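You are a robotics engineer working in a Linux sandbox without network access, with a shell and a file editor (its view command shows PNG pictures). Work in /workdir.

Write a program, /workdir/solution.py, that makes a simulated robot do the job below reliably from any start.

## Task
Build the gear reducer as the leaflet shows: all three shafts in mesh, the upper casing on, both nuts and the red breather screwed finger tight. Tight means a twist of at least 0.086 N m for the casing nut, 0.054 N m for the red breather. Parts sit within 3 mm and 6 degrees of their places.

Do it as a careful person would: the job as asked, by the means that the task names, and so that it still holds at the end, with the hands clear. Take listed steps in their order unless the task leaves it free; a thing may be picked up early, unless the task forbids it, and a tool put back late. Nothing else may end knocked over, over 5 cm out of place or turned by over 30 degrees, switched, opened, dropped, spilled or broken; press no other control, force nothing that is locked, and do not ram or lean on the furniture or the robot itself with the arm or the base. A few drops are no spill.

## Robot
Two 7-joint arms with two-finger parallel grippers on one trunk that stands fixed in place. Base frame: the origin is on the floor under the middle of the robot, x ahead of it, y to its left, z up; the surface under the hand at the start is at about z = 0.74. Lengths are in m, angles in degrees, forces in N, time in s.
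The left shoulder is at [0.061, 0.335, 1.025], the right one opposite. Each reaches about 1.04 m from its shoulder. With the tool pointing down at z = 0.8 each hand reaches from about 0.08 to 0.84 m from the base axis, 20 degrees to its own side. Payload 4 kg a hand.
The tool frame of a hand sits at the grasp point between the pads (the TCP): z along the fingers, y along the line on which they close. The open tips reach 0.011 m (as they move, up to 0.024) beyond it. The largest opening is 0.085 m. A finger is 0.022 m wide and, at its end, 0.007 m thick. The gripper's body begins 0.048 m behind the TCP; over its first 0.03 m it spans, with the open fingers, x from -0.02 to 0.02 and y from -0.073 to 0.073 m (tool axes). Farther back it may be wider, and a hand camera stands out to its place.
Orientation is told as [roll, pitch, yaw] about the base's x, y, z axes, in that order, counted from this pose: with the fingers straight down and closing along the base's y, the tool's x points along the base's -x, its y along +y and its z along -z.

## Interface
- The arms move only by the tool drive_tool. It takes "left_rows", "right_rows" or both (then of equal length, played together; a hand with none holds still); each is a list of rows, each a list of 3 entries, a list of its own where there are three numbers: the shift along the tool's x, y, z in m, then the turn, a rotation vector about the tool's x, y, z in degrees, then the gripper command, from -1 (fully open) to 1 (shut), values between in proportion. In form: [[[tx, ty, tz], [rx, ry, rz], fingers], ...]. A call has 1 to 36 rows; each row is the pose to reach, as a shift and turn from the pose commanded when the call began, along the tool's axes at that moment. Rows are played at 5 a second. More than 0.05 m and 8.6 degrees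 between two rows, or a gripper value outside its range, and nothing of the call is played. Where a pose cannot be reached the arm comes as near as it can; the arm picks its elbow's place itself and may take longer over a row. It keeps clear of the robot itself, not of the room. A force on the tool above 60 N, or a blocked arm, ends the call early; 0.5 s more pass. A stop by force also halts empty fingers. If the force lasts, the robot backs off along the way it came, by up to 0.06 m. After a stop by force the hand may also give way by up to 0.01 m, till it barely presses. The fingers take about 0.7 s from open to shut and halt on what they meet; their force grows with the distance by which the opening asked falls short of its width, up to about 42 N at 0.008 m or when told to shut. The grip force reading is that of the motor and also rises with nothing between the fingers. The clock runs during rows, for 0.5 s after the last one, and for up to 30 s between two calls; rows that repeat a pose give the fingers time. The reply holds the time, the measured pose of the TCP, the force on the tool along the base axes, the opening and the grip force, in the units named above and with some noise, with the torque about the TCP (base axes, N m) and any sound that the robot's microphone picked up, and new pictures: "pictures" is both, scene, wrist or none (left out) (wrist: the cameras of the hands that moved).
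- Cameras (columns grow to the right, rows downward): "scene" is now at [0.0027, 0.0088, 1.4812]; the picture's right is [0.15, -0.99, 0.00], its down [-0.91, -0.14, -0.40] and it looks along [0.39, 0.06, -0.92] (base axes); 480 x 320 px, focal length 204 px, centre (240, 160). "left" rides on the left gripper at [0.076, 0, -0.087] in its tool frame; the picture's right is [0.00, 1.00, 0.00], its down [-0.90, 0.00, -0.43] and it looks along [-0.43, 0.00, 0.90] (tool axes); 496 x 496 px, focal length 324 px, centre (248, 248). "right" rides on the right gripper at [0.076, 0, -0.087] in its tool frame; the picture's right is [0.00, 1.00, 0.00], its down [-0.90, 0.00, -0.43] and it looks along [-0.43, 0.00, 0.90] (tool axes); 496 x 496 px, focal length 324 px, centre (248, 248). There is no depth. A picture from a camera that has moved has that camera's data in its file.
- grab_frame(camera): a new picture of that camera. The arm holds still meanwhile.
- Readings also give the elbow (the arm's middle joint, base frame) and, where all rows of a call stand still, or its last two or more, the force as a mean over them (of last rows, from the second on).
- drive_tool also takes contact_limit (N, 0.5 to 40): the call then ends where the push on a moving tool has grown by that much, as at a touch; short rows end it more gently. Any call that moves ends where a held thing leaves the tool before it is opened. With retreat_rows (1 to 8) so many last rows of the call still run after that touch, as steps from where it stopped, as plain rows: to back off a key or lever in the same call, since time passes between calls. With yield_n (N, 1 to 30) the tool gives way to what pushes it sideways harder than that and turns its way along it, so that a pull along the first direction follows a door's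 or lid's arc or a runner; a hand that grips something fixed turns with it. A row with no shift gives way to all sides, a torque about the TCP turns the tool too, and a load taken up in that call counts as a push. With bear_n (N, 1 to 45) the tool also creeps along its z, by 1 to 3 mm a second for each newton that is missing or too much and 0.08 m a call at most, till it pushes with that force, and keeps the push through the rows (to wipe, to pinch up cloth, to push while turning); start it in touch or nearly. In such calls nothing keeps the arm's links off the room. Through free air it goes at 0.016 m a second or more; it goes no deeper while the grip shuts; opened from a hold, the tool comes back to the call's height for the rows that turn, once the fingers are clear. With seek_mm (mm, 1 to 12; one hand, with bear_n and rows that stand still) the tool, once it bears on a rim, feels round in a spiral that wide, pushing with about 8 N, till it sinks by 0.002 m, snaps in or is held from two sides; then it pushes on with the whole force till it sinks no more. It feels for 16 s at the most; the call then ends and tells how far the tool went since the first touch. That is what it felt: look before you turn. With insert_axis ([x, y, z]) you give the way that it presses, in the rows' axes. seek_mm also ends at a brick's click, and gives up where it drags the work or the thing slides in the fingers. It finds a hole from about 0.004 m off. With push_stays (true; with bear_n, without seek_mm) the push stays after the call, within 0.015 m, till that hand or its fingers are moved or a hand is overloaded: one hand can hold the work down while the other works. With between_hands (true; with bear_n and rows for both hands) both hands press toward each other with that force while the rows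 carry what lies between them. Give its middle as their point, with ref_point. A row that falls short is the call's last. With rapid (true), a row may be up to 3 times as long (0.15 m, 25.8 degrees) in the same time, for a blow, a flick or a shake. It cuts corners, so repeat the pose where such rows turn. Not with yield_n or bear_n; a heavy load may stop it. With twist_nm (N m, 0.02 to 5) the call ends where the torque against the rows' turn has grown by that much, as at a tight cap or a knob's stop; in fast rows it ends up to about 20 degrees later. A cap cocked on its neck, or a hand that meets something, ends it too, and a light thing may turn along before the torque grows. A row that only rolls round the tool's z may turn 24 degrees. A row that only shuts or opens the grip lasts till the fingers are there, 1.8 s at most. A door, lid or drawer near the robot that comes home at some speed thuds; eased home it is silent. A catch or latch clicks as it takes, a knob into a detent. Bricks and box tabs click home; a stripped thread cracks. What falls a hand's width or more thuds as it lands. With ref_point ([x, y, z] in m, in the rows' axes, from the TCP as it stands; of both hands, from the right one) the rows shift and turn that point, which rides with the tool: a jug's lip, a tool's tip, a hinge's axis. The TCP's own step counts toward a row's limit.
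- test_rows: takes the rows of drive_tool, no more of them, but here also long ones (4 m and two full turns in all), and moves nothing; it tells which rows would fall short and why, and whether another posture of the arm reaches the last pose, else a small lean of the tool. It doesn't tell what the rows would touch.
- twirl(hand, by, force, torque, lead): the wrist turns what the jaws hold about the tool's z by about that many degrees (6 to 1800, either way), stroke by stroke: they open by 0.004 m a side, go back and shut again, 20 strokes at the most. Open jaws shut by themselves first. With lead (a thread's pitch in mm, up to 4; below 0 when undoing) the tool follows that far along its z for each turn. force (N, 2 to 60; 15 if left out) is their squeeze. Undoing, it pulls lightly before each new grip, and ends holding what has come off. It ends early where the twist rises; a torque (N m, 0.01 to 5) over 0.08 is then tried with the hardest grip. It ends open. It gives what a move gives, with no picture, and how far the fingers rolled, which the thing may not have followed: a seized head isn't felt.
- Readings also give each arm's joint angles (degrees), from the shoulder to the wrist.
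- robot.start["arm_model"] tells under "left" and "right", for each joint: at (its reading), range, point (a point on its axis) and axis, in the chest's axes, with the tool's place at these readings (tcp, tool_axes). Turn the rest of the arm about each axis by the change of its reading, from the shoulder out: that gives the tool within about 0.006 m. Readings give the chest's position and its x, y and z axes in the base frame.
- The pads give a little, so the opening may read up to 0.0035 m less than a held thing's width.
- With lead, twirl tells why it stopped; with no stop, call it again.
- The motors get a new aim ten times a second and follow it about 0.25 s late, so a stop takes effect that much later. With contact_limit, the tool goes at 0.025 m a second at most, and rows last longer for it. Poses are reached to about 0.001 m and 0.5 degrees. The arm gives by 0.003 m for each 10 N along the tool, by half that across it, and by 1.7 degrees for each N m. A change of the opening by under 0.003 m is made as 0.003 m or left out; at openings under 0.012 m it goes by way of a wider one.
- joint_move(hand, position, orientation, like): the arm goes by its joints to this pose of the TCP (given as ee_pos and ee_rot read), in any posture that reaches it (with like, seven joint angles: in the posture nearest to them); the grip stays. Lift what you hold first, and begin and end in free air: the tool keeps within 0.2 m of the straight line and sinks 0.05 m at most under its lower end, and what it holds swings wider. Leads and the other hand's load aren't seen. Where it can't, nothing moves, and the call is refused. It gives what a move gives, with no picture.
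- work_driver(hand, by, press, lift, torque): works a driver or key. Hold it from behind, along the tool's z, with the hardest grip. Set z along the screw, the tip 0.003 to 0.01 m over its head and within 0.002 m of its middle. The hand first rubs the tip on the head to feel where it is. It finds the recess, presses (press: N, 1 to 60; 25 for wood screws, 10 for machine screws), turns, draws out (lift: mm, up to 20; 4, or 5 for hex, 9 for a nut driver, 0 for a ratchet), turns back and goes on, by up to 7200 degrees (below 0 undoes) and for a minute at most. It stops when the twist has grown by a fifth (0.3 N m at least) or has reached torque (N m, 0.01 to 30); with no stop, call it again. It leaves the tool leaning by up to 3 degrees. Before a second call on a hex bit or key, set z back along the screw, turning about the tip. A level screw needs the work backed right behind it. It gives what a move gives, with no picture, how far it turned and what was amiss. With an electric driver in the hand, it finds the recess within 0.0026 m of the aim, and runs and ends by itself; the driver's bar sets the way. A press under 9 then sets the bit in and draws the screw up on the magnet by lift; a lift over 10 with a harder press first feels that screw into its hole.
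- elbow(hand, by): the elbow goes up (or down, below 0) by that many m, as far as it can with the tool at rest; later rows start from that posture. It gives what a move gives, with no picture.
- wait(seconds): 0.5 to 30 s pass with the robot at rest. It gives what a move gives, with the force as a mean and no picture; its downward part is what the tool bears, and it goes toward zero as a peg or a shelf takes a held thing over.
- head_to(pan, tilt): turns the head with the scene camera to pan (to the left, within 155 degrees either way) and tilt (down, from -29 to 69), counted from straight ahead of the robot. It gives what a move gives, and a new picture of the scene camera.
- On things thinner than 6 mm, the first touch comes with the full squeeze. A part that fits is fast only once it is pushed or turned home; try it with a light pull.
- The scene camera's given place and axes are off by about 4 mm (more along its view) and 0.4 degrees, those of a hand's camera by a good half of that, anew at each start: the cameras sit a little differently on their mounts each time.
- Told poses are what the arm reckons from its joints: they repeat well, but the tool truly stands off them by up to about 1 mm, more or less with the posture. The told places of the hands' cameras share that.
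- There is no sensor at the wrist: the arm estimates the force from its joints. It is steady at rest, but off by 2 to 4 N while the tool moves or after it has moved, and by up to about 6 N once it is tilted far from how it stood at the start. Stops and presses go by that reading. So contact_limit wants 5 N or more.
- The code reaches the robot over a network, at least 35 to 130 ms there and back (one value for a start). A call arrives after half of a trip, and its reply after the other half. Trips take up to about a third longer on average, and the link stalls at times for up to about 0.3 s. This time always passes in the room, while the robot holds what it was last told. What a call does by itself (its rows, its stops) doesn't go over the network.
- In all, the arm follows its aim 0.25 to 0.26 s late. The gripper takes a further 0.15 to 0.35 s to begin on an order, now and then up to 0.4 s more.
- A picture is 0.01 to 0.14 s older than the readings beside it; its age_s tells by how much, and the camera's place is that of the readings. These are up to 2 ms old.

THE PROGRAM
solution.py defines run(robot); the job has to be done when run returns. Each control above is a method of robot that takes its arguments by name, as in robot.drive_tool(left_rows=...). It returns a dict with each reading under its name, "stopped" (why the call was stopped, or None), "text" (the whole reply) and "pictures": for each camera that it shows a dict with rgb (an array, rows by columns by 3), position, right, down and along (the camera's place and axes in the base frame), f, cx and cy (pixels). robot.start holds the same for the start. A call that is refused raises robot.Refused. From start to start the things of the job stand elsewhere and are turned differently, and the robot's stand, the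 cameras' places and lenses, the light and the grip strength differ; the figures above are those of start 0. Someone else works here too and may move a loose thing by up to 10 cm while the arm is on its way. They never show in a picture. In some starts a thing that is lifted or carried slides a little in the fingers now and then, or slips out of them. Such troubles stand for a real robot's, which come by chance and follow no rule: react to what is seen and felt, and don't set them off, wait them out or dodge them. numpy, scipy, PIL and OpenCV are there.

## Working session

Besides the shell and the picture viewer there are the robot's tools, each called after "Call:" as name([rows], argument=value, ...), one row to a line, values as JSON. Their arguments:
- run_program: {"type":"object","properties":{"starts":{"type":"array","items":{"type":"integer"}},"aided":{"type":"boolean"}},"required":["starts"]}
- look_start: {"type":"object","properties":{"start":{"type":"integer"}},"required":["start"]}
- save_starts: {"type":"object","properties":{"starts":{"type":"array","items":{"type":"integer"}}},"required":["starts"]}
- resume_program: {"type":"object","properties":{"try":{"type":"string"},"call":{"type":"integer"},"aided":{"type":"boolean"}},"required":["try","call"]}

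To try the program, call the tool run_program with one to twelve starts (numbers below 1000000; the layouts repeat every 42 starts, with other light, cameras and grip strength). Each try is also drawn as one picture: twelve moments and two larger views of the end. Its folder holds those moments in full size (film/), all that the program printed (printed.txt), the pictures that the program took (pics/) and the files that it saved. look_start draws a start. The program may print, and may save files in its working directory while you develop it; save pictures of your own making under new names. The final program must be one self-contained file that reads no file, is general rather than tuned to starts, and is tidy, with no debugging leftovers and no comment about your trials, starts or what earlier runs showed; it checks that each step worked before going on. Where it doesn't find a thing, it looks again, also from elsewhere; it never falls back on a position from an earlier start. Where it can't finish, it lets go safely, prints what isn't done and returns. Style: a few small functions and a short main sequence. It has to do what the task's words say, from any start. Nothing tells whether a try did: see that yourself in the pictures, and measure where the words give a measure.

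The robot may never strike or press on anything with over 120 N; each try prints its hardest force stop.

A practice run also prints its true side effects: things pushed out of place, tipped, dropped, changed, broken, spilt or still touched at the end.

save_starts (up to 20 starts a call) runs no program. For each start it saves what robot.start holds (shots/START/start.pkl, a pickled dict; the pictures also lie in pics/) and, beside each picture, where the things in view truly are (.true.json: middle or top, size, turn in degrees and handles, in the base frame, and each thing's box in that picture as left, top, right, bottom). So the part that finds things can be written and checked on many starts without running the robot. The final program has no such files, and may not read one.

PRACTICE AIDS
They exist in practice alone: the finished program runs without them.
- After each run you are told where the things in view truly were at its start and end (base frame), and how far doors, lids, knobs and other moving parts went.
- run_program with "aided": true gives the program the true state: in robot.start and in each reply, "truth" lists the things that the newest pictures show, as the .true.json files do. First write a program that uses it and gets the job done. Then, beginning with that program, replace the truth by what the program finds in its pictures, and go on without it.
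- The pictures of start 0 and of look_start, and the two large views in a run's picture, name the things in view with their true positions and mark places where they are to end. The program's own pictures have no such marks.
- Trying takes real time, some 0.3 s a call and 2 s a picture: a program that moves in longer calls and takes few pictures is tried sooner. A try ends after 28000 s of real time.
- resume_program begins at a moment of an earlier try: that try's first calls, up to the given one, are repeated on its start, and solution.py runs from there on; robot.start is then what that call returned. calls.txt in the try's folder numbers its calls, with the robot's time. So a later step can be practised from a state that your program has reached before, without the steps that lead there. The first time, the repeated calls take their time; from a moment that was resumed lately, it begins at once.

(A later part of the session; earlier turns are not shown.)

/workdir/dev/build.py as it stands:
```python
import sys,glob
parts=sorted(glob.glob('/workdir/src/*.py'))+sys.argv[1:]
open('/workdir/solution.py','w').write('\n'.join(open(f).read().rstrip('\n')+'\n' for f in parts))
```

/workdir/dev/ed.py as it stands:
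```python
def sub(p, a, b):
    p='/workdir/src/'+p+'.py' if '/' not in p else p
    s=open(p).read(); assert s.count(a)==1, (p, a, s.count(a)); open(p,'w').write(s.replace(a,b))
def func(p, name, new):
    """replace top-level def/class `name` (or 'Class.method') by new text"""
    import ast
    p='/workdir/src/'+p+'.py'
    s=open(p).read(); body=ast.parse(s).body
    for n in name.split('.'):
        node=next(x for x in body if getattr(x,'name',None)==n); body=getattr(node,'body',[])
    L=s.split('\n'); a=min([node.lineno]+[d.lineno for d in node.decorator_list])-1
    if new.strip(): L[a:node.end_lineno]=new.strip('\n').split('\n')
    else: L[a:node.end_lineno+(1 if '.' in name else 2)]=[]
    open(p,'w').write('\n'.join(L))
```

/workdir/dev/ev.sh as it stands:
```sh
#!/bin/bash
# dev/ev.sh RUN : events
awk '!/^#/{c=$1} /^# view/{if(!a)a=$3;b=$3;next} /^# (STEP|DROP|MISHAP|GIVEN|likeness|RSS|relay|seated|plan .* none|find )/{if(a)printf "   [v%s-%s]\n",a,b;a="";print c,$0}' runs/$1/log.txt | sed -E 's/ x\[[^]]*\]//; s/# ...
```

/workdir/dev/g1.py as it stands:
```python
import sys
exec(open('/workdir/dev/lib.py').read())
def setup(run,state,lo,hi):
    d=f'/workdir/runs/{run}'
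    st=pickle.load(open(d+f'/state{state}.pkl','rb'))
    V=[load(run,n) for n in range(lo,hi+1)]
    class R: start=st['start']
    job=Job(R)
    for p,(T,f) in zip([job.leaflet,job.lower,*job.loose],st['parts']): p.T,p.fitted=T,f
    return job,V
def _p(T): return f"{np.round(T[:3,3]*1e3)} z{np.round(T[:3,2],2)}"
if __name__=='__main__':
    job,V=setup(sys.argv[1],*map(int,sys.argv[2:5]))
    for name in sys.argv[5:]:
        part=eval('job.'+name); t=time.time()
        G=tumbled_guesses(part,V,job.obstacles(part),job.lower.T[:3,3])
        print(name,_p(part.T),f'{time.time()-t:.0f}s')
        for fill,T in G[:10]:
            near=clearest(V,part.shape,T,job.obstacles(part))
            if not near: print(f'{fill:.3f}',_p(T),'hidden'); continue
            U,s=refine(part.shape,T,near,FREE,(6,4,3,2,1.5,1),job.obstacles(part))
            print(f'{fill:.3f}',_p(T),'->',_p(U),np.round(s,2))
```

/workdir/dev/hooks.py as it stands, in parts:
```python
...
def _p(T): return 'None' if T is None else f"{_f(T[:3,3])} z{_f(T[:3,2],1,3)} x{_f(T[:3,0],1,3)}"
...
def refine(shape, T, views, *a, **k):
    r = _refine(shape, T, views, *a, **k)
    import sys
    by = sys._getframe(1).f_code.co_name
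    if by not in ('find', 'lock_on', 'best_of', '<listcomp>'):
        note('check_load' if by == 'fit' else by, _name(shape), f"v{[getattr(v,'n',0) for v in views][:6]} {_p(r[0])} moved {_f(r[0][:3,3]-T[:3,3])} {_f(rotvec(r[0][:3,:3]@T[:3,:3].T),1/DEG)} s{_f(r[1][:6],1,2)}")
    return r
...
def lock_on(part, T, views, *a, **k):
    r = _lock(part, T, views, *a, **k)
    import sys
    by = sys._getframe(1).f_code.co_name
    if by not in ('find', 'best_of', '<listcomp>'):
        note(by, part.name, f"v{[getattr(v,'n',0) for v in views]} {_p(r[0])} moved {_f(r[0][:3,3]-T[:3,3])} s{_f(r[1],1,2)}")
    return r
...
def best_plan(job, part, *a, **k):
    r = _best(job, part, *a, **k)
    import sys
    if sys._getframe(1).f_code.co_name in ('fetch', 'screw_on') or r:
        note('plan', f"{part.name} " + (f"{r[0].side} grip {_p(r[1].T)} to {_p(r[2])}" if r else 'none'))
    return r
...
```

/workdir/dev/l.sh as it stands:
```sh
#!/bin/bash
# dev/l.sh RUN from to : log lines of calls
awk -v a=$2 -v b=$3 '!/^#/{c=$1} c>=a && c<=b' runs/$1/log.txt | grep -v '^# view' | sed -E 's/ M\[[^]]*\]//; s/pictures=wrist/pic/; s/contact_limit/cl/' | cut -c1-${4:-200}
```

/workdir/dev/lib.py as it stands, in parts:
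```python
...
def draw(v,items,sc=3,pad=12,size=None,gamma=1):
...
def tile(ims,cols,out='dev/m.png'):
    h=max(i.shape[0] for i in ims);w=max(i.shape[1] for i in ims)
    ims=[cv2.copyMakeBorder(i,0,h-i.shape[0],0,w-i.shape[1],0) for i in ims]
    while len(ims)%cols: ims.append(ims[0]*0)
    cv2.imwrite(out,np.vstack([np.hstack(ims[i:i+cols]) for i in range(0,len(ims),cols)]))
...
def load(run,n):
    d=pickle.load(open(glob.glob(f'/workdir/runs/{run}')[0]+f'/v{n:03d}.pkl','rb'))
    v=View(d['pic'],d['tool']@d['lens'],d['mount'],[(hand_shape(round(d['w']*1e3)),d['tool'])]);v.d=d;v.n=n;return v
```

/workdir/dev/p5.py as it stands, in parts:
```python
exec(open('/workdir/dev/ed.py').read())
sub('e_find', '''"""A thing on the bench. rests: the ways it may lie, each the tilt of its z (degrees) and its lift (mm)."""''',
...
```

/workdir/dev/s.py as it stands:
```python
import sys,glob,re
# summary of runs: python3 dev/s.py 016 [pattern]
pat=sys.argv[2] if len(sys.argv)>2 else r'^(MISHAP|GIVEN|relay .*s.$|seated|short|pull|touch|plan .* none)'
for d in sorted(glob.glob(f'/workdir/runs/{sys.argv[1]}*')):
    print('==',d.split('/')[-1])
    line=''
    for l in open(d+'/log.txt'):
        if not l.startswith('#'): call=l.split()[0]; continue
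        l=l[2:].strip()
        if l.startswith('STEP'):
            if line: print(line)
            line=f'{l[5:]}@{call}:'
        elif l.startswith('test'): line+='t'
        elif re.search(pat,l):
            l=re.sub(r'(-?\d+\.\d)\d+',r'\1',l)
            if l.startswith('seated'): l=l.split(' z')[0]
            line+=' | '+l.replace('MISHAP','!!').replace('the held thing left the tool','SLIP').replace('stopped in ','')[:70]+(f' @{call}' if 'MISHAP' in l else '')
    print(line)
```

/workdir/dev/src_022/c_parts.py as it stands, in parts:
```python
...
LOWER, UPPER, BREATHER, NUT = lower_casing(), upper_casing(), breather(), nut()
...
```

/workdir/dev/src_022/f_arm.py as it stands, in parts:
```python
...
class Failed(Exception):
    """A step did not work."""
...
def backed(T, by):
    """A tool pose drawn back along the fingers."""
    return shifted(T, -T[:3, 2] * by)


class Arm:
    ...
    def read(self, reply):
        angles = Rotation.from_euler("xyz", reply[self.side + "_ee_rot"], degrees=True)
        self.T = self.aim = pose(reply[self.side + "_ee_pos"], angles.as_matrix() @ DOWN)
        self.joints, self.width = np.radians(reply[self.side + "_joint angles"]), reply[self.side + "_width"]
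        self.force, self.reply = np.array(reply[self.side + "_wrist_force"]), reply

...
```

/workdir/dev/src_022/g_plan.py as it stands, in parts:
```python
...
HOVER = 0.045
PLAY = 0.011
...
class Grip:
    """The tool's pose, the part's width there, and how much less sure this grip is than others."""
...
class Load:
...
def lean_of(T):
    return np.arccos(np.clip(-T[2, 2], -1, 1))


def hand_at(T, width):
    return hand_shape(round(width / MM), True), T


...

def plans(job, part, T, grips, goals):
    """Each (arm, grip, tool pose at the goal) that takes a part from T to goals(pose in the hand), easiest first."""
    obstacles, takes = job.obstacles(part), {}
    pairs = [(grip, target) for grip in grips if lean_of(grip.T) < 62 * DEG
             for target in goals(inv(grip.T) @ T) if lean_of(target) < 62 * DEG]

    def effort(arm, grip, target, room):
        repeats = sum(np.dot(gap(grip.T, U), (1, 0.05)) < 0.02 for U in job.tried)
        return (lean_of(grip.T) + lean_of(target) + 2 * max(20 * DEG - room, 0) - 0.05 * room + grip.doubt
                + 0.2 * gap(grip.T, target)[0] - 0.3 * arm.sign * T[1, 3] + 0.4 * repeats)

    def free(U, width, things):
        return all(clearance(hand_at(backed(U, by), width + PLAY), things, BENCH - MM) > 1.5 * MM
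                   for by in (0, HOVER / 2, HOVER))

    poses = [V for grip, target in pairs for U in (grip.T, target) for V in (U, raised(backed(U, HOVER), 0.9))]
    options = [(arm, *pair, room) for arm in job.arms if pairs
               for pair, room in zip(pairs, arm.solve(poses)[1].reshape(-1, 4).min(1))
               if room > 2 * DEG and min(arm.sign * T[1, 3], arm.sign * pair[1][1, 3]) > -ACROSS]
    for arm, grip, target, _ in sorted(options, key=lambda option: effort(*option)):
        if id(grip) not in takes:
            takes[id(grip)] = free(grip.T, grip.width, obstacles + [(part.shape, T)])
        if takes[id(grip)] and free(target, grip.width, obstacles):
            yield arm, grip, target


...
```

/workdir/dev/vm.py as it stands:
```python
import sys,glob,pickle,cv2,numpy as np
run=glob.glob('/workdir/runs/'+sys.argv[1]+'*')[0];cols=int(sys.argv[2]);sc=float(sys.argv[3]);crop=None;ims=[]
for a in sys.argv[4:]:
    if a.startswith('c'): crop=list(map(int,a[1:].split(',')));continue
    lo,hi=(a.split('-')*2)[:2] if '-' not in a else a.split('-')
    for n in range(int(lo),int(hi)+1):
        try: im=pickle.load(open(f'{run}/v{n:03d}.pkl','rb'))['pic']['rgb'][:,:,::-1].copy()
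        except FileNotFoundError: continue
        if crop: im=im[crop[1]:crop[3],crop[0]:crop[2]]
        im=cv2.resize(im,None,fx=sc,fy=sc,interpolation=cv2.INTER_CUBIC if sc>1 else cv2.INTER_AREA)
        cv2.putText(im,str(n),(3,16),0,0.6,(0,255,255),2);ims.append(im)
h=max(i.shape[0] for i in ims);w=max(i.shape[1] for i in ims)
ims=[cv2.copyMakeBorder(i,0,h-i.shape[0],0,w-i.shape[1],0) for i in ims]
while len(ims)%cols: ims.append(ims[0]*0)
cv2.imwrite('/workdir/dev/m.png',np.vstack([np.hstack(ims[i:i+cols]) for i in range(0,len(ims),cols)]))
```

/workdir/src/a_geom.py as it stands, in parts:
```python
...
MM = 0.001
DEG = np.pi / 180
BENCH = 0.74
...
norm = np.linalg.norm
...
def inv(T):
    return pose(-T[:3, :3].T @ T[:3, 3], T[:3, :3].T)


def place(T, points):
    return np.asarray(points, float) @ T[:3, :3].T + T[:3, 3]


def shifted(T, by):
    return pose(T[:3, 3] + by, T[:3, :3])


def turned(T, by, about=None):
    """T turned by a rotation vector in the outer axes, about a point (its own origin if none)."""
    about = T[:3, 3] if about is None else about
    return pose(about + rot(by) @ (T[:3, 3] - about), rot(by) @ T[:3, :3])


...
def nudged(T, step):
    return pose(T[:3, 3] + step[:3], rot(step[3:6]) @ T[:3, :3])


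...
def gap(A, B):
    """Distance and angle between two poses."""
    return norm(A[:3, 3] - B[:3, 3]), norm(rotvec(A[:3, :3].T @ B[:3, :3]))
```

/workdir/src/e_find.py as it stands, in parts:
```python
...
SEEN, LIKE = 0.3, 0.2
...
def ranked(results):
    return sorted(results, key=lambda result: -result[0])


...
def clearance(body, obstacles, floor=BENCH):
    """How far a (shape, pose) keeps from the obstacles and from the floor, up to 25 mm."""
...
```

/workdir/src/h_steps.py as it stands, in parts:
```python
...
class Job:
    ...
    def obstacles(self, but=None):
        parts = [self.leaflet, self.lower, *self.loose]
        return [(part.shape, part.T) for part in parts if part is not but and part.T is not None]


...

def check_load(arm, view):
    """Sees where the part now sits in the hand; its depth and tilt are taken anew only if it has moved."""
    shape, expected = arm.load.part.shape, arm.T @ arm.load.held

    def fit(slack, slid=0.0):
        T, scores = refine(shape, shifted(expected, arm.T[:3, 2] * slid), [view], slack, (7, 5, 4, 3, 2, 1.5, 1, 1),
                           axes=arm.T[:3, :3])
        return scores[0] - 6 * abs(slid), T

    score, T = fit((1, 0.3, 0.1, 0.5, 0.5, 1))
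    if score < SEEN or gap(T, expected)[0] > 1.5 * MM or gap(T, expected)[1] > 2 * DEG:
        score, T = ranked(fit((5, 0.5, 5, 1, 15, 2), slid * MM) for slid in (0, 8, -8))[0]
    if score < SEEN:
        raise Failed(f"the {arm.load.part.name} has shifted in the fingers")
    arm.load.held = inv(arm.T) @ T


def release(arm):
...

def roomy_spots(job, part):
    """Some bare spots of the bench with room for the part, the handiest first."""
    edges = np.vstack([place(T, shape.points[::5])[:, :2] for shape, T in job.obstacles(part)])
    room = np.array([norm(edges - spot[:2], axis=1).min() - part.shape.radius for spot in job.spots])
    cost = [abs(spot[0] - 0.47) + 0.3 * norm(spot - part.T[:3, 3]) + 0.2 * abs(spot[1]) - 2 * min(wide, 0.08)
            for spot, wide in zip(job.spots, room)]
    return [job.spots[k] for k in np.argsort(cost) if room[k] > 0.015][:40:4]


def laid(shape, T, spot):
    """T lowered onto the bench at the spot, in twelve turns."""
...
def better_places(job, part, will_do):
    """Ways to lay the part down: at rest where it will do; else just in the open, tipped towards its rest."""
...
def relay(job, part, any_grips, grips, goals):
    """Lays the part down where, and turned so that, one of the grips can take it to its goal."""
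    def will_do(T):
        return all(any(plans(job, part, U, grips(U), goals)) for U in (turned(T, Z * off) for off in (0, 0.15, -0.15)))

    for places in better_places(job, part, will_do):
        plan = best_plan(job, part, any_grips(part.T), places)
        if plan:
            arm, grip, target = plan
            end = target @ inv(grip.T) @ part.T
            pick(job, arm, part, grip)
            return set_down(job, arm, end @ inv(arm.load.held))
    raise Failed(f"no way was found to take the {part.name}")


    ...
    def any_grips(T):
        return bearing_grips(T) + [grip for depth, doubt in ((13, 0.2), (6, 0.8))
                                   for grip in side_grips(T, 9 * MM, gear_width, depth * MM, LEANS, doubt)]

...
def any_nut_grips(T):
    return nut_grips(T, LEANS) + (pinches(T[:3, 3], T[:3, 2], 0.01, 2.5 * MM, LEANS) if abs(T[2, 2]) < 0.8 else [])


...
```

View /workdir/dev/m.png

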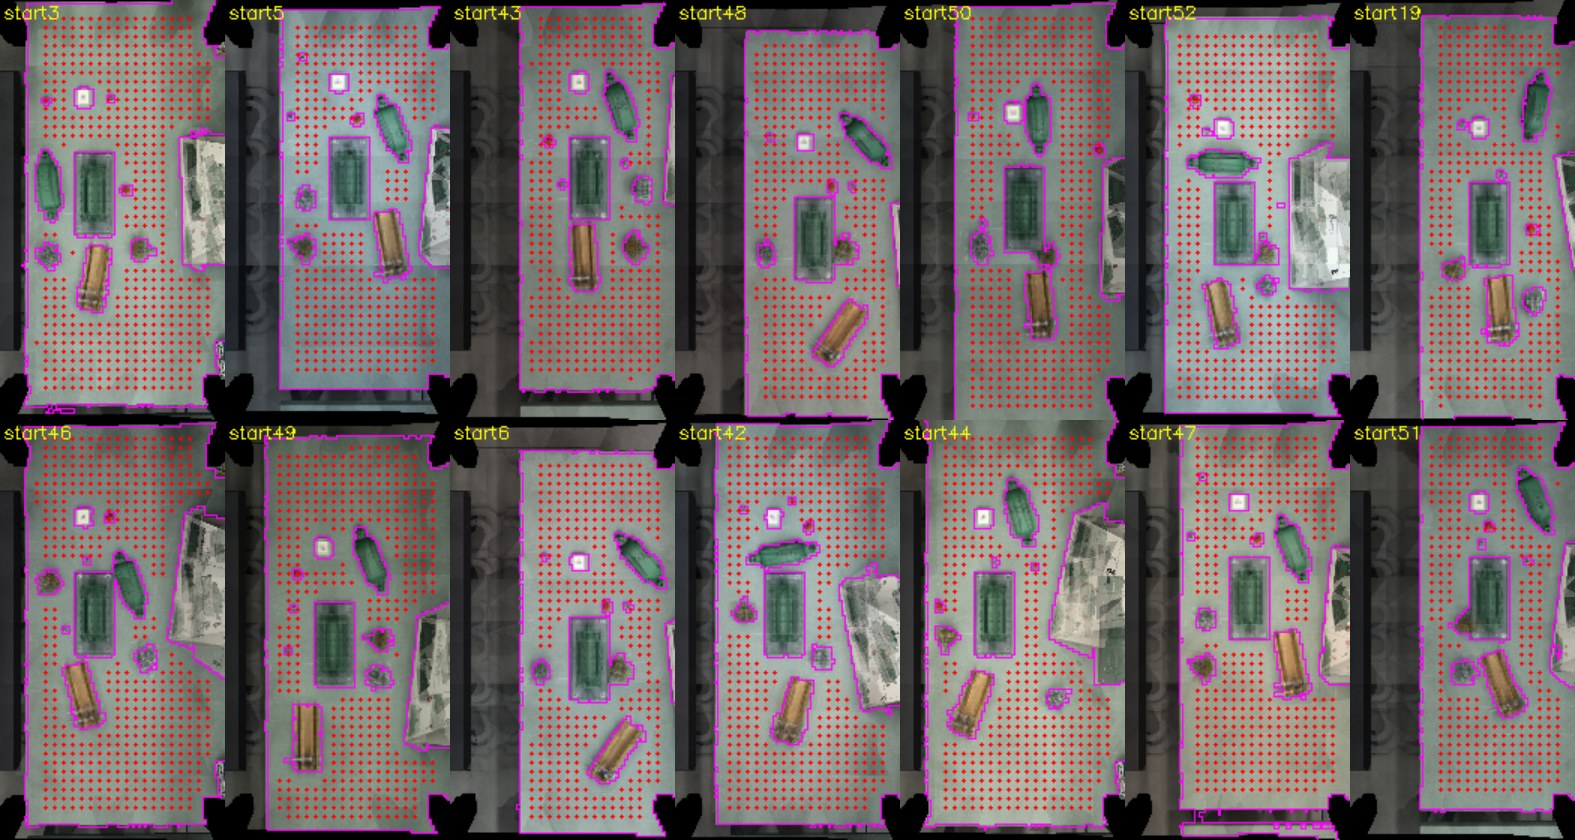

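```bash
cd /workdir && dev/ev.sh 023_start48 | sed -n '/STEP 7/,/STEP 10/p'; dev/l.sh 023_start48 259 280 150 | tail -22;  dev/l.sh 023_start48 340 360 150
```

```text
259 STEP 7 casing nut
   [v66-69]
277 MISHAP the left arm: stopped in row 24 (left hand): the held thing left the tool
277 STEP 8 casing nut
   [v70-87]
337 likeness casing nut [0.42, 0.0]
337 find casing nut [453.8, 115.1, 745.1] z[0.003, 0.062, 0.998] [12.2s]
   [v88-91]
356 MISHAP the left arm: stopped in row 13 (left hand): the held thing left the tool
356 STEP 9 casing nut
   [v92-109]
418 likeness casing nut [0.51, 0.51]
418 find casing nut [534.0, 236.8, 745.4] z[0.032, -0.052, 0.998] [11.6s]
   [v110-111]
425 plan casing nut none
425 relay FAILED no way was found to take the casing nut
425 MISHAP no way was found to take the casing nut
425 STEP 10 casing nut
265 647.8 r D 1 pic p[430.3 -245.7 840.0] r[-0.1 5.0 -90.2] F[-0.3 0.1 -0.2] w85.2 g0.0 q[-12.0 30.0 -27.0 116.0 14.0 37.0 66.0]   
# settle casing nut v[66, 67] [431.0, -247.8, 744.8] z[0.0, -0.0, 1.0] x[0.803, 0.595, 0.0] moved [0.4, -0.3, -0.0] s[0.64, 0.52]
266 651.6 r D 15 p[350.8 -620.3 980.3] r[-0.1 0.0 -90.0] F[0.7 0.4 -1.8] w85.2 g0.1 q[-64.0 20.0 -25.0 97.0 9.0 65.0 126.0]   
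# plan casing nut left grip [431.0, -247.8, 766.7] z[0.0, 0.0, -1.0] x[0.993, 0.114, 0.0] to [579.9, 191.4, 851.6] z[-0.0, -0.0, -1.0] x[0.5, -0.866, 
268 658.3 l D 29 p[432.3 -247.6 813.0] r[0.1 -0.2 -173.4] F[-1.2 -3.2 -1.4] w85.2 g0.0 q[58.0 65.0 4.0 39.0 -4.0 76.0 -62.0]   
269 659.1 l D 1 pic p[432.3 -247.6 813.1] r[0.2 -0.2 -173.4] F[-1.5 -3.2 -1.3] w85.2 g0.1 q[58.0 65.0 4.0 39.0 -4.0 76.0 -62.0]   
# reach_for NUT v[68] [431.7, -247.4, 744.5] z[-0.001, 0.012, 1.0] x[0.817, 0.576, -0.006] moved [0.7, 0.4, -0.3] [-0.7, -0.1, -1.3] s[0.56]
270 661.3 l D 3 p[432.3 -247.6 813.2] r[0.2 -0.2 -173.4] F[-1.4 -3.2 -1.3] w27.6 g0.0 q[58.0 65.0 4.0 39.0 -4.0 76.0 -62.0]   
271 662.3 l D 2 p[432.3 -247.0 785.6] r[0.5 -0.2 -174.7] F[-0.5 -3.8 -1.1] w27.6 g0.2 q[58.0 66.0 4.0 42.0 -4.0 72.0 -61.0]   
272 664.3 l D 7 cl=10 p[432.3 -246.8 767.3] r[0.5 -0.2 -174.7] F[-0.8 -2.1 -0.2] w27.6 g0.0 q[58.0 68.0 4.0 43.0 -4.0 70.0 -61.0]   
273 666.1 l D 3 p[432.4 -246.9 767.7] r[0.6 -0.2 -174.7] F[-0.9 -2.2 -0.1] w16.8 g44.9 q[58.0 68.0 4.0 43.0 -4.0 70.0 -61.0]   
274 667.5 l D 4 p[432.8 -247.6 781.4] r[0.6 -0.2 -174.7] F[-0.7 -3.6 -0.7] w16.8 g45.3 q[58.0 67.0 4.0 42.0 -4.0 71.0 -61.0]   
275 668.3 l D 1 pic p[432.6 -247.5 781.8] r[0.5 -0.2 -174.7] F[-1.1 -1.4 -1.7] w16.8 g45.3 q[58.0 67.0 4.0 42.0 -4.0 71.0 -61.0]   
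# check_load NUT v[69] [431.1, -247.8, 758.6] z[0.004, 0.01, 1.0] x[0.818, 0.576, -0.009] moved [-0.8, 0.1, 0.0] [-0.0, 0.3, -0.1] s[0.34]
277 679.9 l D 35 p[458.5 173.3 780.7] r[0.5 -0.2 -126.8] F[-0.3 -2.3 -2.8] w0.0 g35.8 q[29.0 38.0 11.0 110.0 -14.0 32.0 -61.0] STOP stopped in row 24 
# carry FAILED the left arm: stopped in row 24 (left hand): the held thing left the tool
# MISHAP the left arm: stopped in row 24 (left hand): the held thing left the tool
# ENDED 7 call 277 cpu 7
# STEP 8 casing nut
278 681.0 l wait seconds=0.5 p[458.6 173.5 780.6] r[0.4 -0.1 -126.8] F[-1.0 -1.1 -2.7] w0.0 g36.3 q[29.0 38.0 12.0 110.0 -14.0 33.0 -62.0]   
279 682.4 l D 3 p[458.5 173.5 780.6] r[0.4 -0.1 -126.8] F[-0.9 -1.4 -2.7] w10.8 g0.1 q[29.0 38.0 12.0 110.0 -14.0 33.0 -62.0]   
280 684.0 l D 5 p[458.3 174.0 826.1] r[0.5 -0.1 -126.8] F[-3.0 -2.3 -1.1] w10.8 g0.0 q[30.0 33.0 14.0 109.0 -12.0 40.0 -63.0]   
340 781.6 l D 17 p[453.6 163.5 847.6] r[0.2 35.0 90.1] F[-0.3 -0.9 0.8] w85.2 g0.0 q[-32.0 44.0 -45.0 114.0 -12.0 30.0 97.0]   
341 782.4 l D 1 pic p[453.7 163.8 847.7] r[0.1 35.0 90.1] F[-0.2 -0.8 0.8] w85.2 g0.0 q[-32.0 44.0 -45.0 115.0 -12.0 30.0 97.0]   
343 784.5 l D 7 p[454.3 113.4 839.3] r[-0.2 5.1 90.1] F[-2.1 -2.4 -1.5] w85.2 g0.1 q[15.0 34.0 -15.0 105.0 6.0 40.0 58.0]   
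344 785.2 l D 1 pic p[454.2 113.5 839.2] r[-0.2 5.1 90.1] F[-2.2 -2.3 -1.7] w85.2 g0.0 q[15.0 34.0 -15.0 105.0 6.0 40.0 58.0]   
# settle casing nut v[88, 89] [454.7, 115.3, 744.8] z[-0.0, 0.0, 1.0] x[0.275, 0.961, -0.0] moved [0.1, 0.5, 0.0] s[0.59, 0.66]
# plan casing nut left grip [454.7, 115.3, 766.7] z[0.0, 0.0, -1.0] x[-0.719, -0.695, 0.0] to [579.9, 191.4, 851.6] z[-0.0, -0.0, -1.0] x[0.866, -0.5,
346 789.0 l D 10 p[454.2 115.1 811.3] r[-0.1 0.2 44.1] F[-0.5 -1.6 -1.8] w85.2 g0.0 q[13.0 39.0 -23.0 104.0 22.0 42.0 88.0]   
347 789.8 l D 1 pic p[454.3 115.1 811.5] r[-0.1 0.2 44.1] F[-0.6 -1.6 -1.4] w85.2 g0.0 q[13.0 39.0 -23.0 104.0 22.0 42.0 88.0]   
# reach_for NUT v[90] [454.7, 115.5, 744.9] z[-0.004, 0.007, 1.0] x[0.26, 0.966, -0.006] moved [-0.0, 0.2, 0.1] [-0.4, -0.2, 0.9] s[0.67]
348 791.8 l D 3 p[454.2 115.4 811.5] r[0.1 0.0 44.1] F[1.2 -2.3 -0.9] w28.4 g0.1 q[13.0 39.0 -23.0 104.0 22.0 42.0 88.0]   
349 792.8 l D 2 p[454.9 115.6 786.9] r[-0.3 -0.1 45.0] F[-1.4 -1.6 -1.7] w28.4 g0.2 q[14.0 41.0 -22.0 105.0 23.0 38.0 86.0]   
350 794.8 l D 7 cl=10 p[454.6 115.6 766.5] r[-0.3 -0.1 44.9] F[-0.5 -3.4 -0.5] w28.4 g0.0 q[15.0 44.0 -20.0 105.0 25.0 35.0 85.0]   
351 796.4 l D 3 p[454.6 115.6 766.7] r[-0.3 -0.1 44.9] F[-0.4 -3.3 -0.4] w17.2 g44.7 q[15.0 44.0 -20.0 105.0 25.0 35.0 85.0]   
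352 797.5 l D 3 p[455.4 116.2 780.7] r[-0.3 -0.1 44.9] F[-1.1 -3.4 -2.2] w17.2 g44.9 q[14.0 42.0 -21.0 105.0 24.0 37.0 86.0]   
353 798.3 l D 1 pic p[455.2 116.2 780.5] r[-0.3 -0.1 44.9] F[-0.8 -3.5 -2.2] w17.2 g44.9 q[14.0 42.0 -21.0 105.0 24.0 37.0 86.0]   
# check_load NUT v[91] [455.7, 116.4, 758.7] z[-0.002, 0.007, 1.0] x[0.257, 0.966, -0.006] moved [0.4, 0.3, 0.0] [-0.0, 0.1, 0.2] s[0.63]
355 811.3 l D 21 p[487.0 243.7 779.2] r[0.2 0.1 -162.0] F[-0.3 -1.9 -2.4] w17.2 g44.7 q[24.0 40.0 18.0 109.0 -21.0 35.0 -10.0]   
356 814.3 l D 17 p[544.6 227.2 859.6] r[-0.1 0.2 -123.6] F[-1.1 -2.8 -0.4] w0.0 g32.3 q[33.0 39.0 34.0 93.0 -26.0 56.0 -47.0] STOP stopped in row 13 (
# carry FAILED the left arm: stopped in row 13 (left hand): the held thing left the tool
# MISHAP the left arm: stopped in row 13 (left hand): the held thing left the tool
# ENDED 8 call 356 cpu 25
# STEP 9 casing nut
357 815.5 l wait seconds=0.5 p[544.5 227.3 859.6] r[0.0 0.2 -123.6] F[-0.6 -2.3 0.1] w0.0 g32.0 q[33.0 39.0 34.0 93.0 -26.0 56.0 -46.0]   
358 817.1 l D 3 p[544.5 227.3 859.6] r[0.0 0.2 -123.6] F[-0.6 -2.5 0.2] w10.8 g0.1 q[33.0 39.0 34.0 93.0 -26.0 56.0 -46.0]   
359 818.5 l D 4 p[544.6 227.3 904.5] r[0.0 0.2 -123.6] F[-1.2 -2.0 0.2] w10.8 g0.0 q[34.0 36.0 36.0 90.0 -23.0 62.0 -49.0]   
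360 823.6 l D 22 p[350.1 620.0 980.5] r[0.0 -0.1 90.0] F[-0.2 -3.6 -0.3] w10.8 g0.1 q[-33.0 18.0 16.0 99.0 -5.0 64.0 141.0]   
```

```bash
cd /workdir && python3 dev/vm.py 023_start48 2 1 110-111
```

```text
(no output)
```

View /workdir/dev/m.png

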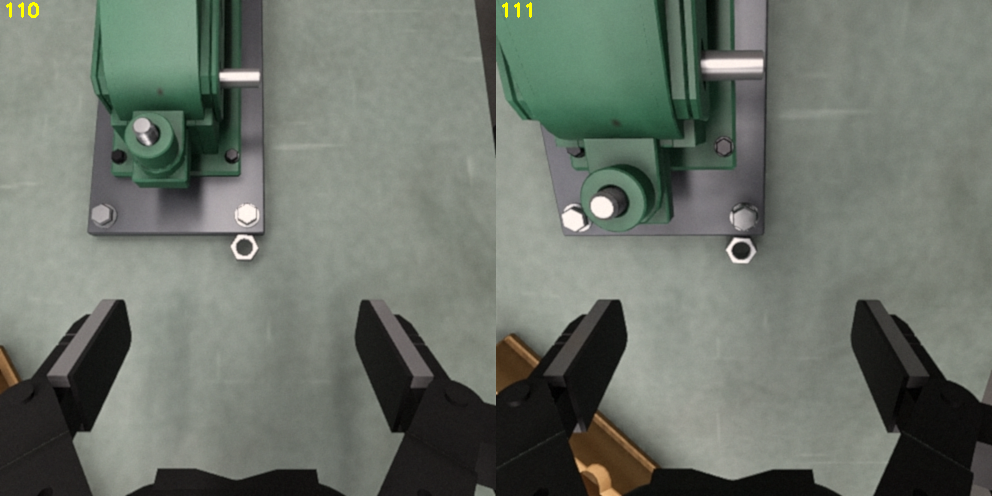

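```bash
cd /workdir && cat > /tmp/p.py <<'E'
exec(open('/workdir/dev/ed.py').read())
func('h_steps','roomy_spots','''
def roomy_spots(job, part):
    """Some bare spots with room for the part, from other things and from the bench's edge; the handiest first."""
    edges = np.vstack([place(T, shape.points[::5])[:, :2] for shape, T in job.obstacles(part)])
    inland = np.minimum(job.spots - job.spots.min(0), job.spots.max(0) - job.spots)[:, :2].min(1)
    room = np.minimum([norm(edges - spot[:2], axis=1).min() for spot in job.spots], inland) - part.shape.radius
    cost = [abs(spot[0] - 0.47) + 0.3 * norm(spot - part.T[:3, 3]) + 0.2 * abs(spot[1]) - 2 * min(wide, 0.08)
            for spot, wide in zip(job.spots, room)]
    return [job.spots[k] for k in np.argsort(cost) if room[k] > 0.015][:40:4]
''')
sub('g_plan','''    def free(U, width, things):
        return all(clearance(hand_at(backed(U, by), width + PLAY), things, BENCH - MM) > 1.5 * MM
                   for by in (0, HOVER / 2, HOVER))

''','')
sub('g_plan','takes[id(grip)] = free(','takes[id(grip)] = has_room(')
sub('g_plan','and free(target','and has_room(target')
sub('g_plan','''def plans(job''','''def has_room(T, width, things):
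    """Whether the hand, opened for a thing of that width, can go in to this pose and out again."""
    return all(clearance(hand_at(backed(T, by), width + PLAY), things, BENCH - MM) > 1.5 * MM
               for by in (0, HOVER / 2, HOVER))


def possible_grips(job, part, grips):
    """The surest grips that there is room for, of these and of others a little askew to them."""
    def askew(grip, turn, side):
        T = turned(grip.T, Z * turn * DEG, part.T[:3, 3])
        doubt = grip.doubt + (abs(turn) / 30 + abs(side) / 7 + 0.8 if turn or side else 0)
        return Grip(shifted(T, T[:3, 0] * side * MM), grip.width, doubt)

    turns = (0, 15, -15, 30) if part.shape.radius < 0.04 and abs(part.T[2, 2]) > 0.95 else (0,)
    grips = [askew(*choice) for choice in itertools.product(grips, turns, (0, 4, -4, 7, -7))]
    grips.sort(key=lambda grip: lean_of(grip.T) + grip.doubt)
    return list(itertools.islice((grip for grip in grips if has_room(grip.T, grip.width, job.obstacles())), 70))


def plans(job''')
sub('h_steps','''    for places in better_places(job, part, will_do):
        plan = best_plan(job, part, any_grips(part.T), places)
''','''    takes = possible_grips(job, part, any_grips(part.T))
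    for places in better_places(job, part, will_do) if takes else ():
        plan = best_plan(job, part, takes, places)
''')
func('h_steps','check_load','''
def check_load(arm, view):
    """Sees where the part now sits in the hand; its depth, tilt and turn are taken anew only if it has moved."""
    part, expected = arm.load.part, arm.T @ arm.load.held
    options = {"sigmas": (7, 5, 4, 3, 2, 1.5, 1, 1), "axes": arm.T[:3, :3]}

    def slid(by):
        T, scores = lock_on(part, shifted(expected, arm.T[:3, 2] * by), [view], (5, 0.5, 5, 1, 15, 2), **options)
        return scores[0] - 6 * abs(by), T

    T, (score,) = refine(part.shape, expected, [view], (1, 0.3, 0.1, 0.5, 0.5, 1), **options)
    if score < SEEN or gap(T, expected)[0] > 1.5 * MM or gap(T, expected)[1] > 2 * DEG:
        score, T = ranked(slid(by * MM) for by in (0, 8, -8))[0]
    if score < SEEN:
        raise Failed(f"the {part.name} has shifted in the fingers")
    arm.load.held = inv(arm.T) @ T
''')
sub('/workdir/dev/hooks.py',"note(by, part.name, f","note('check_load+' if by == 'slid' else by, part.name, f")
E
python3 /tmp/p.py && cat > dev/t12.py <<'E'
exec(open('/workdir/dev/g1.py').read().split("if __name__")[0])
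def note(*a): print('  ',*a)
job,V=setup('023_start48',9,110,111); p=job.nuts[1]; t=time.time()
print(_p(p.T))
G=possible_grips(job,p,any_nut_grips(p.T)); print(len(G),time.time()-t)
for g in G[:12]: print(_p(g.T),np.round(g.T[:3,1],2),round(g.doubt,2))
p.T=shifted(p.T,(-.1,0,0)); t=time.time(); G=possible_grips(job,p,any_nut_grips(p.T)); print(len(G),time.time()-t)
E
python3 dev/t12.py; grep -n "ENDED 9\|ENDED 8" runs/023_start48/log.txt
```

```text
[534. 238. 745.] z[-0.  0.  1.]
11 3.5478973388671875
[534. 242. 767.] z[ 0.  0. -1.] [-0.98 -0.17  0.  ] 1.87
[534. 242. 767.] z[ 0.  0. -1.] [0.98 0.17 0.  ] 1.87
[533. 244. 767.] z[ 0.  0. -1.] [-0.98 -0.17  0.  ] 2.3
[533. 244. 767.] z[ 0.  0. -1.] [0.98 0.17 0.  ] 2.3
[535. 242. 767.] z[ 0.  0. -1.] [ 1.   -0.09  0.  ] 2.37
[535. 242. 767.] z[ 0.  0. -1.] [-1.    0.09  0.  ] 2.37
[534. 239. 768.] z[-0.04  0.25 -0.97] [ 0.98  0.17 -0.  ] 2.3
[535. 245. 767.] z[ 0.  0. -1.] [ 1.   -0.09  0.  ] 2.8
[535. 245. 767.] z[ 0.  0. -1.] [-1.    0.09  0.  ] 2.8
[534. 239. 768.] z[ 0.02  0.26 -0.97] [ 1.   -0.09 -0.  ] 2.8
[534. 239. 768.] z[ 0.02  0.26 -0.97] [-1.    0.09  0.  ] 2.8
70 0.4327356815338135
486:# ENDED 8 call 356 cpu 25
567:# ENDED 9 call 425 cpu 68
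```

```bash
cd /workdir && cat > /tmp/p.py <<'E'
exec(open('/workdir/dev/ed.py').read())
func('h_steps','check_load','''
def check_load(arm, view):
    """Sees where the part now sits in the hand; its depth, tilt and turn are taken anew only if it has moved."""
    shape, expected, along = arm.load.part.shape, arm.T @ arm.load.held, arm.T[:3, 2]

    def fit(slack, slid=0, turn=0):
        start = nudged(expected, np.r_[along * slid * MM, along * turn * DEG])
        T, scores = refine(shape, start, [view], slack, (7, 5, 4, 3, 2, 1.5, 1, 1), axes=arm.T[:3, :3])
        return scores[0] - abs(slid) / 160 - abs(turn) / 400, T

    score, T = fit((1, 0.3, 0.1, 0.5, 0.5, 1))
    if score < SEEN or gap(T, expected)[0] > 1.5 * MM or gap(T, expected)[1] > 2 * DEG:
        moves = (0, 0), (8, 0), (-8, 0), (0, 20), (0, -20)
        score, T = ranked(fit((5, 0.5, 5, 1, 15, 2), *move) for move in moves)[0]
    if score < SEEN:
        raise Failed(f"the {arm.load.part.name} has shifted in the fingers")
    arm.load.held = inv(arm.T) @ T
''')
E
python3 /tmp/p.py && echo "RESUME='/workdir/runs/023_start48/state8.pkl'" > /tmp/r.py && python3 dev/build.py dev/hooks.py /tmp/r.py; sed -n '355,358p' runs/023_start48/calls.txt | cut -c1-150
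```

```text
355 811.3 s drive_tool
356 814.3 s drive_tool
357 815.5 s wait
358 817.1 s drive_tool
```

Call:
resume_program(try="023_start48", call=356, aided=true)

```text
start 48: the program ran to its end; ended at 2180 s after 788 calls; force stops 0; side effects: none; picture: runs/024_start48/film.png
truly, at the start (base frame, m): output shaft middle [0.667, 0.137, 0.762], turned 30.0 degrees; countershaft middle [0.425, 0.14, 0.772], turned 154.0 degrees; pinion shaft middle [0.608, 0.463, 0.782], turned -56.0 degrees; upper casing middle [0.747, -0.238, 0.764], turned -131.0 degrees; casing nut middle [0.431, -0.248, 0.745], turned 65.0 degrees; casing nut middle [0.705, -0.083, 0.745], turned -139.0 degrees; red breather middle [0.638, -0.082, 0.75], turned -160.0 degrees; plug block middle [0.545, -0.23, 0.746], turned -90.0 degrees; shaft rest middle [0.663, 0.406, 0.758], turned -56.0 degrees
truly, at the end (base frame, m): output shaft middle [0.594, 0.055, 0.794], turned -90.0 degrees; countershaft middle [0.58, 0.1, 0.794], turned -90.0 degrees; pinion shaft middle [0.566, 0.145, 0.794], turned -90.0 degrees; upper casing middle [0.58, 0.092, 0.818], turned -90.0 degrees; casing nut middle [0.58, 0.192, 0.821], turned -106.0 degrees; casing nut middle [0.58, -0.008, 0.821], turned -173.0 degrees; red breather middle [0.503, 0.039, 0.75], turned -13.0 degrees; shaft rest middle [0.663, 0.406, 0.758], turned -56.0 degrees
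the fingers met something on the way to the casing nut
the fingers met something on the way to the casing nut
the right arm: stopped in row 16 (right hand): the held thing left the tool
no way was found to take the red breather
no way was found to take the red breather
no way was found to take the red breather
no way was found to take the red breather
no way was found to take the red breather
no way was found to take the red breather
Not done: red breather
```

```bash
cd /workdir && python3 dev/s.py 024; dev/l.sh 024_start48 420 440 190; dev/ev.sh 024_start48 | head -5; grep -n "STEP\|# view" runs/024_start48/log.txt | awk '/STEP/{print} /view/{l=$0} /STEP/{print "   last",l}' | head -30
```

```text
== 024_start48
9 casing nut@357: | plan casing nut none | !! the fingers met something on the way to the casing nut @433
10 casing nut@433: | plan casing nut none | !! the fingers met something on the way to the casing nut @509
11 casing nut@509: | plan casing nut none | relay casing nut [8.8s] | touch -1.1 | pull 6.0 | seated [-0.8, 0.2, -0.5]
12 red breather@640: | plan red breather none | relay red breather [9.6s] | short 0.5 | !! the right arm: row 16 (right hand): SLIP @711
13 red breather@711: | plan red breather none | !! no way was found to take the red breather @786
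14 red breather@786: | plan red breather none | !! no way was found to take the red breather @857
15 red breather@857: | plan red breather none | !! no way was found to take the red breather @928
16 red breather@928: | plan red breather none | !! no way was found to take the red breather @999
17 red breather@999: | plan red breather none | !! no way was found to take the red breather @1070
18 red breather@1070: | plan red breather none | !! no way was found to take the red breather @1141
420 915.3 r D 12 p[349.5 -620.3 979.9] r[0.0 0.3 -89.9] F[0.9 -0.3 -0.9] w85.2 g0.0 q[-36.0 18.0 12.0 98.0 -4.0 65.0 140.0]   
422 919.0 l D 15 p[534.5 285.9 847.0] r[-0.1 34.6 90.1] F[0.9 -1.2 0.2] w85.2 g0.1 q[-34.0 46.0 -30.0 95.0 -17.0 50.0 113.0]   
423 919.8 l D 1 pic p[534.2 285.8 847.0] r[-0.1 34.6 90.0] F[0.9 -1.2 0.2] w85.2 g0.1 q[-34.0 46.0 -30.0 95.0 -17.0 50.0 113.0]   
425 922.2 l D 7 p[534.4 235.3 839.2] r[0.0 5.1 90.2] F[-1.7 -2.6 -0.6] w85.2 g0.1 q[1.0 37.0 -10.0 96.0 2.0 46.0 79.0]   
426 923.0 l D 1 pic p[534.4 235.3 839.3] r[0.0 5.1 90.2] F[-1.6 -2.8 -0.6] w85.2 g0.0 q[1.0 37.0 -10.0 96.0 2.0 46.0 79.0]   
# settle casing nut v[110, 111] [534.2, 237.6, 744.8] z[-0.0, -0.0, -1.0] x[0.813, -0.583, 0.0] moved [0.1, 0.6, 0.0] s[0.62, 0.51]
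# plan casing nut none
# plan casing nut left grip [531.3, 244.0, 766.7] z[0.0, 0.0, -1.0] x[0.413, -0.911, 0.0] to [486.1, 323.5, 766.7] z[0.0, -0.0, -1.0] x[-0.866, -0.5, -0.0]
428 933.2 l D 7 p[531.1 244.0 811.2] r[-0.2 -0.1 114.1] F[-1.6 -2.0 -1.1] w85.2 g0.1 q[11.0 39.0 1.0 98.0 -1.0 43.0 56.0]   
429 934.0 l D 1 pic p[531.2 244.0 811.2] r[-0.2 -0.1 114.1] F[-1.7 -2.3 -1.0] w85.2 g0.1 q[11.0 39.0 1.0 98.0 -1.0 43.0 56.0]   
# reach_for NUT v[112] [534.4, 237.5, 744.7] z[-0.007, -0.003, 1.0] x[0.822, -0.569, 0.004] moved [0.2, -0.1, -0.1] [0.2, -0.4, 0.9] s[0.56]
430 935.8 l D 3 p[531.2 244.0 811.2] r[-0.2 -0.1 114.1] F[-1.6 -2.4 -1.0] w27.6 g0.0 q[11.0 39.0 1.0 98.0 -1.0 43.0 56.0]   
431 936.8 l D 2 p[530.7 243.8 786.6] r[-0.2 -0.1 115.1] F[-0.9 0.4 -1.7] w27.6 g0.0 q[11.0 42.0 1.0 99.0 -1.0 39.0 56.0]   
432 939.0 l D 7 cl=10 p[531.3 243.8 773.6] r[-0.2 -0.1 115.1] F[-2.4 -1.6 1.0] w27.6 g0.5 q[11.0 43.0 1.0 100.0 -1.0 37.0 56.0] STOP stopped in row 7 (left hand): the force on the tool chang
433 940.3 l D 3 cl=10 p[531.0 243.8 773.7] r[-0.6 0.2 115.6] F[-1.5 -3.9 0.4] w27.6 g0.3 q[11.0 43.0 1.0 100.0 -1.0 36.0 55.0] STOP stopped in row 3 (left hand): the force on the tool change
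# relay FAILED the fingers met something on the way to the casing nut
# MISHAP the fingers met something on the way to the casing nut
# ENDED 9 call 433 cpu 21
# STEP 10 casing nut
434 941.4 l wait seconds=0.5 p[531.2 244.0 773.7] r[-0.7 0.2 115.6] F[-1.4 -3.9 -0.3] w27.6 g0.3 q[11.0 43.0 1.0 100.0 -1.0 36.0 55.0]   
435 943.0 l D 3 p[531.1 244.0 773.7] r[-0.7 0.2 115.6] F[-1.1 -3.6 -0.3] w38.4 g0.0 q[11.0 43.0 1.0 100.0 -1.0 36.0 55.0]   
436 944.5 l D 5 p[530.0 243.8 819.0] r[-0.7 0.2 115.6] F[-0.1 -2.5 -0.9] w38.8 g0.1 q[11.0 38.0 1.0 99.0 -1.0 43.0 55.0]   
437 948.4 l D 16 p[351.3 620.9 980.2] r[0.3 0.2 90.2] F[-1.2 -4.2 -1.0] w38.8 g0.0 q[-45.0 18.0 0.0 98.0 -0.0 65.0 135.0]   
438 949.5 r wait seconds=0.5 p[349.8 -620.2 979.9] r[-0.1 0.3 -89.9] F[0.4 0.3 -1.3] w85.2 g0.0 q[-36.0 18.0 12.0 98.0 -4.0 65.0 140.0]   
440 954.1 l D 19 p[319.7 109.3 969.0] r[0.3 24.9 90.1] F[-0.9 -1.0 1.0] w85.2 g0.0 q[-6.0 5.0 -27.0 124.0 -29.0 47.0 89.0]   
5:# STEP 9 casing nut
   last 
95:# STEP 10 casing nut
   last 86:# view 112
183:# STEP 11 casing nut
   last 174:# view 133
341:# STEP 12 red breather
   last 336:# view 162
437:# STEP 13 red breather
   last 431:# view 177
524:# STEP 14 red breather
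   last 518:# view 199
605:# STEP 15 red breather
   last 599:# view 221
686:# STEP 16 red breather
   last 680:# view 243
767:# STEP 17 red breather
   last 761:# view 265
848:# STEP 18 red breather
   last 842:# view 287
```

```bash
cd /workdir && cat dev/t6.py; cat > /tmp/o.py <<'E'
exec(open('/workdir/dev/lib.py').read())
ims=[]
for n in (111,112,198,199):
    v=load('024_start48',n); P=v.d['parts']
    items=[(LOWER,P[1]),(UPPER,P[2]),(NUT,P[10]),(BREATHER,P[8])]
    ims.append(draw(v,items,sc=1.5,pad=None))
tile(ims,2)
E
python3 /tmp/o.py
```

```text
import sys
exec(open('/workdir/dev/lib.py').read())
# t6 run partindex views...
ims=[]
shapes=[LEAFLET,LOWER,UPPER,REST,BLOCK,OUTPUT,PINION,COUNTER,BREATHER,NUT,NUT]
k=int(sys.argv[2])
for n in map(int,sys.argv[3:]):
    v=load(sys.argv[1],n)
    T=v.d['tool']@v.d['load'][1] if v.d['load'] else v.d['parts'][k]
    print(n,[(t['name'],t['centre']) for t in v.d['truth'] if norm(np.array(t['centre'])-T[:3,3])<0.08])
    try: ims.append(draw(v,[(shapes[k],T)],size=400,pad=40))
    except Exception as e: print(e)
tile(ims,3)
```

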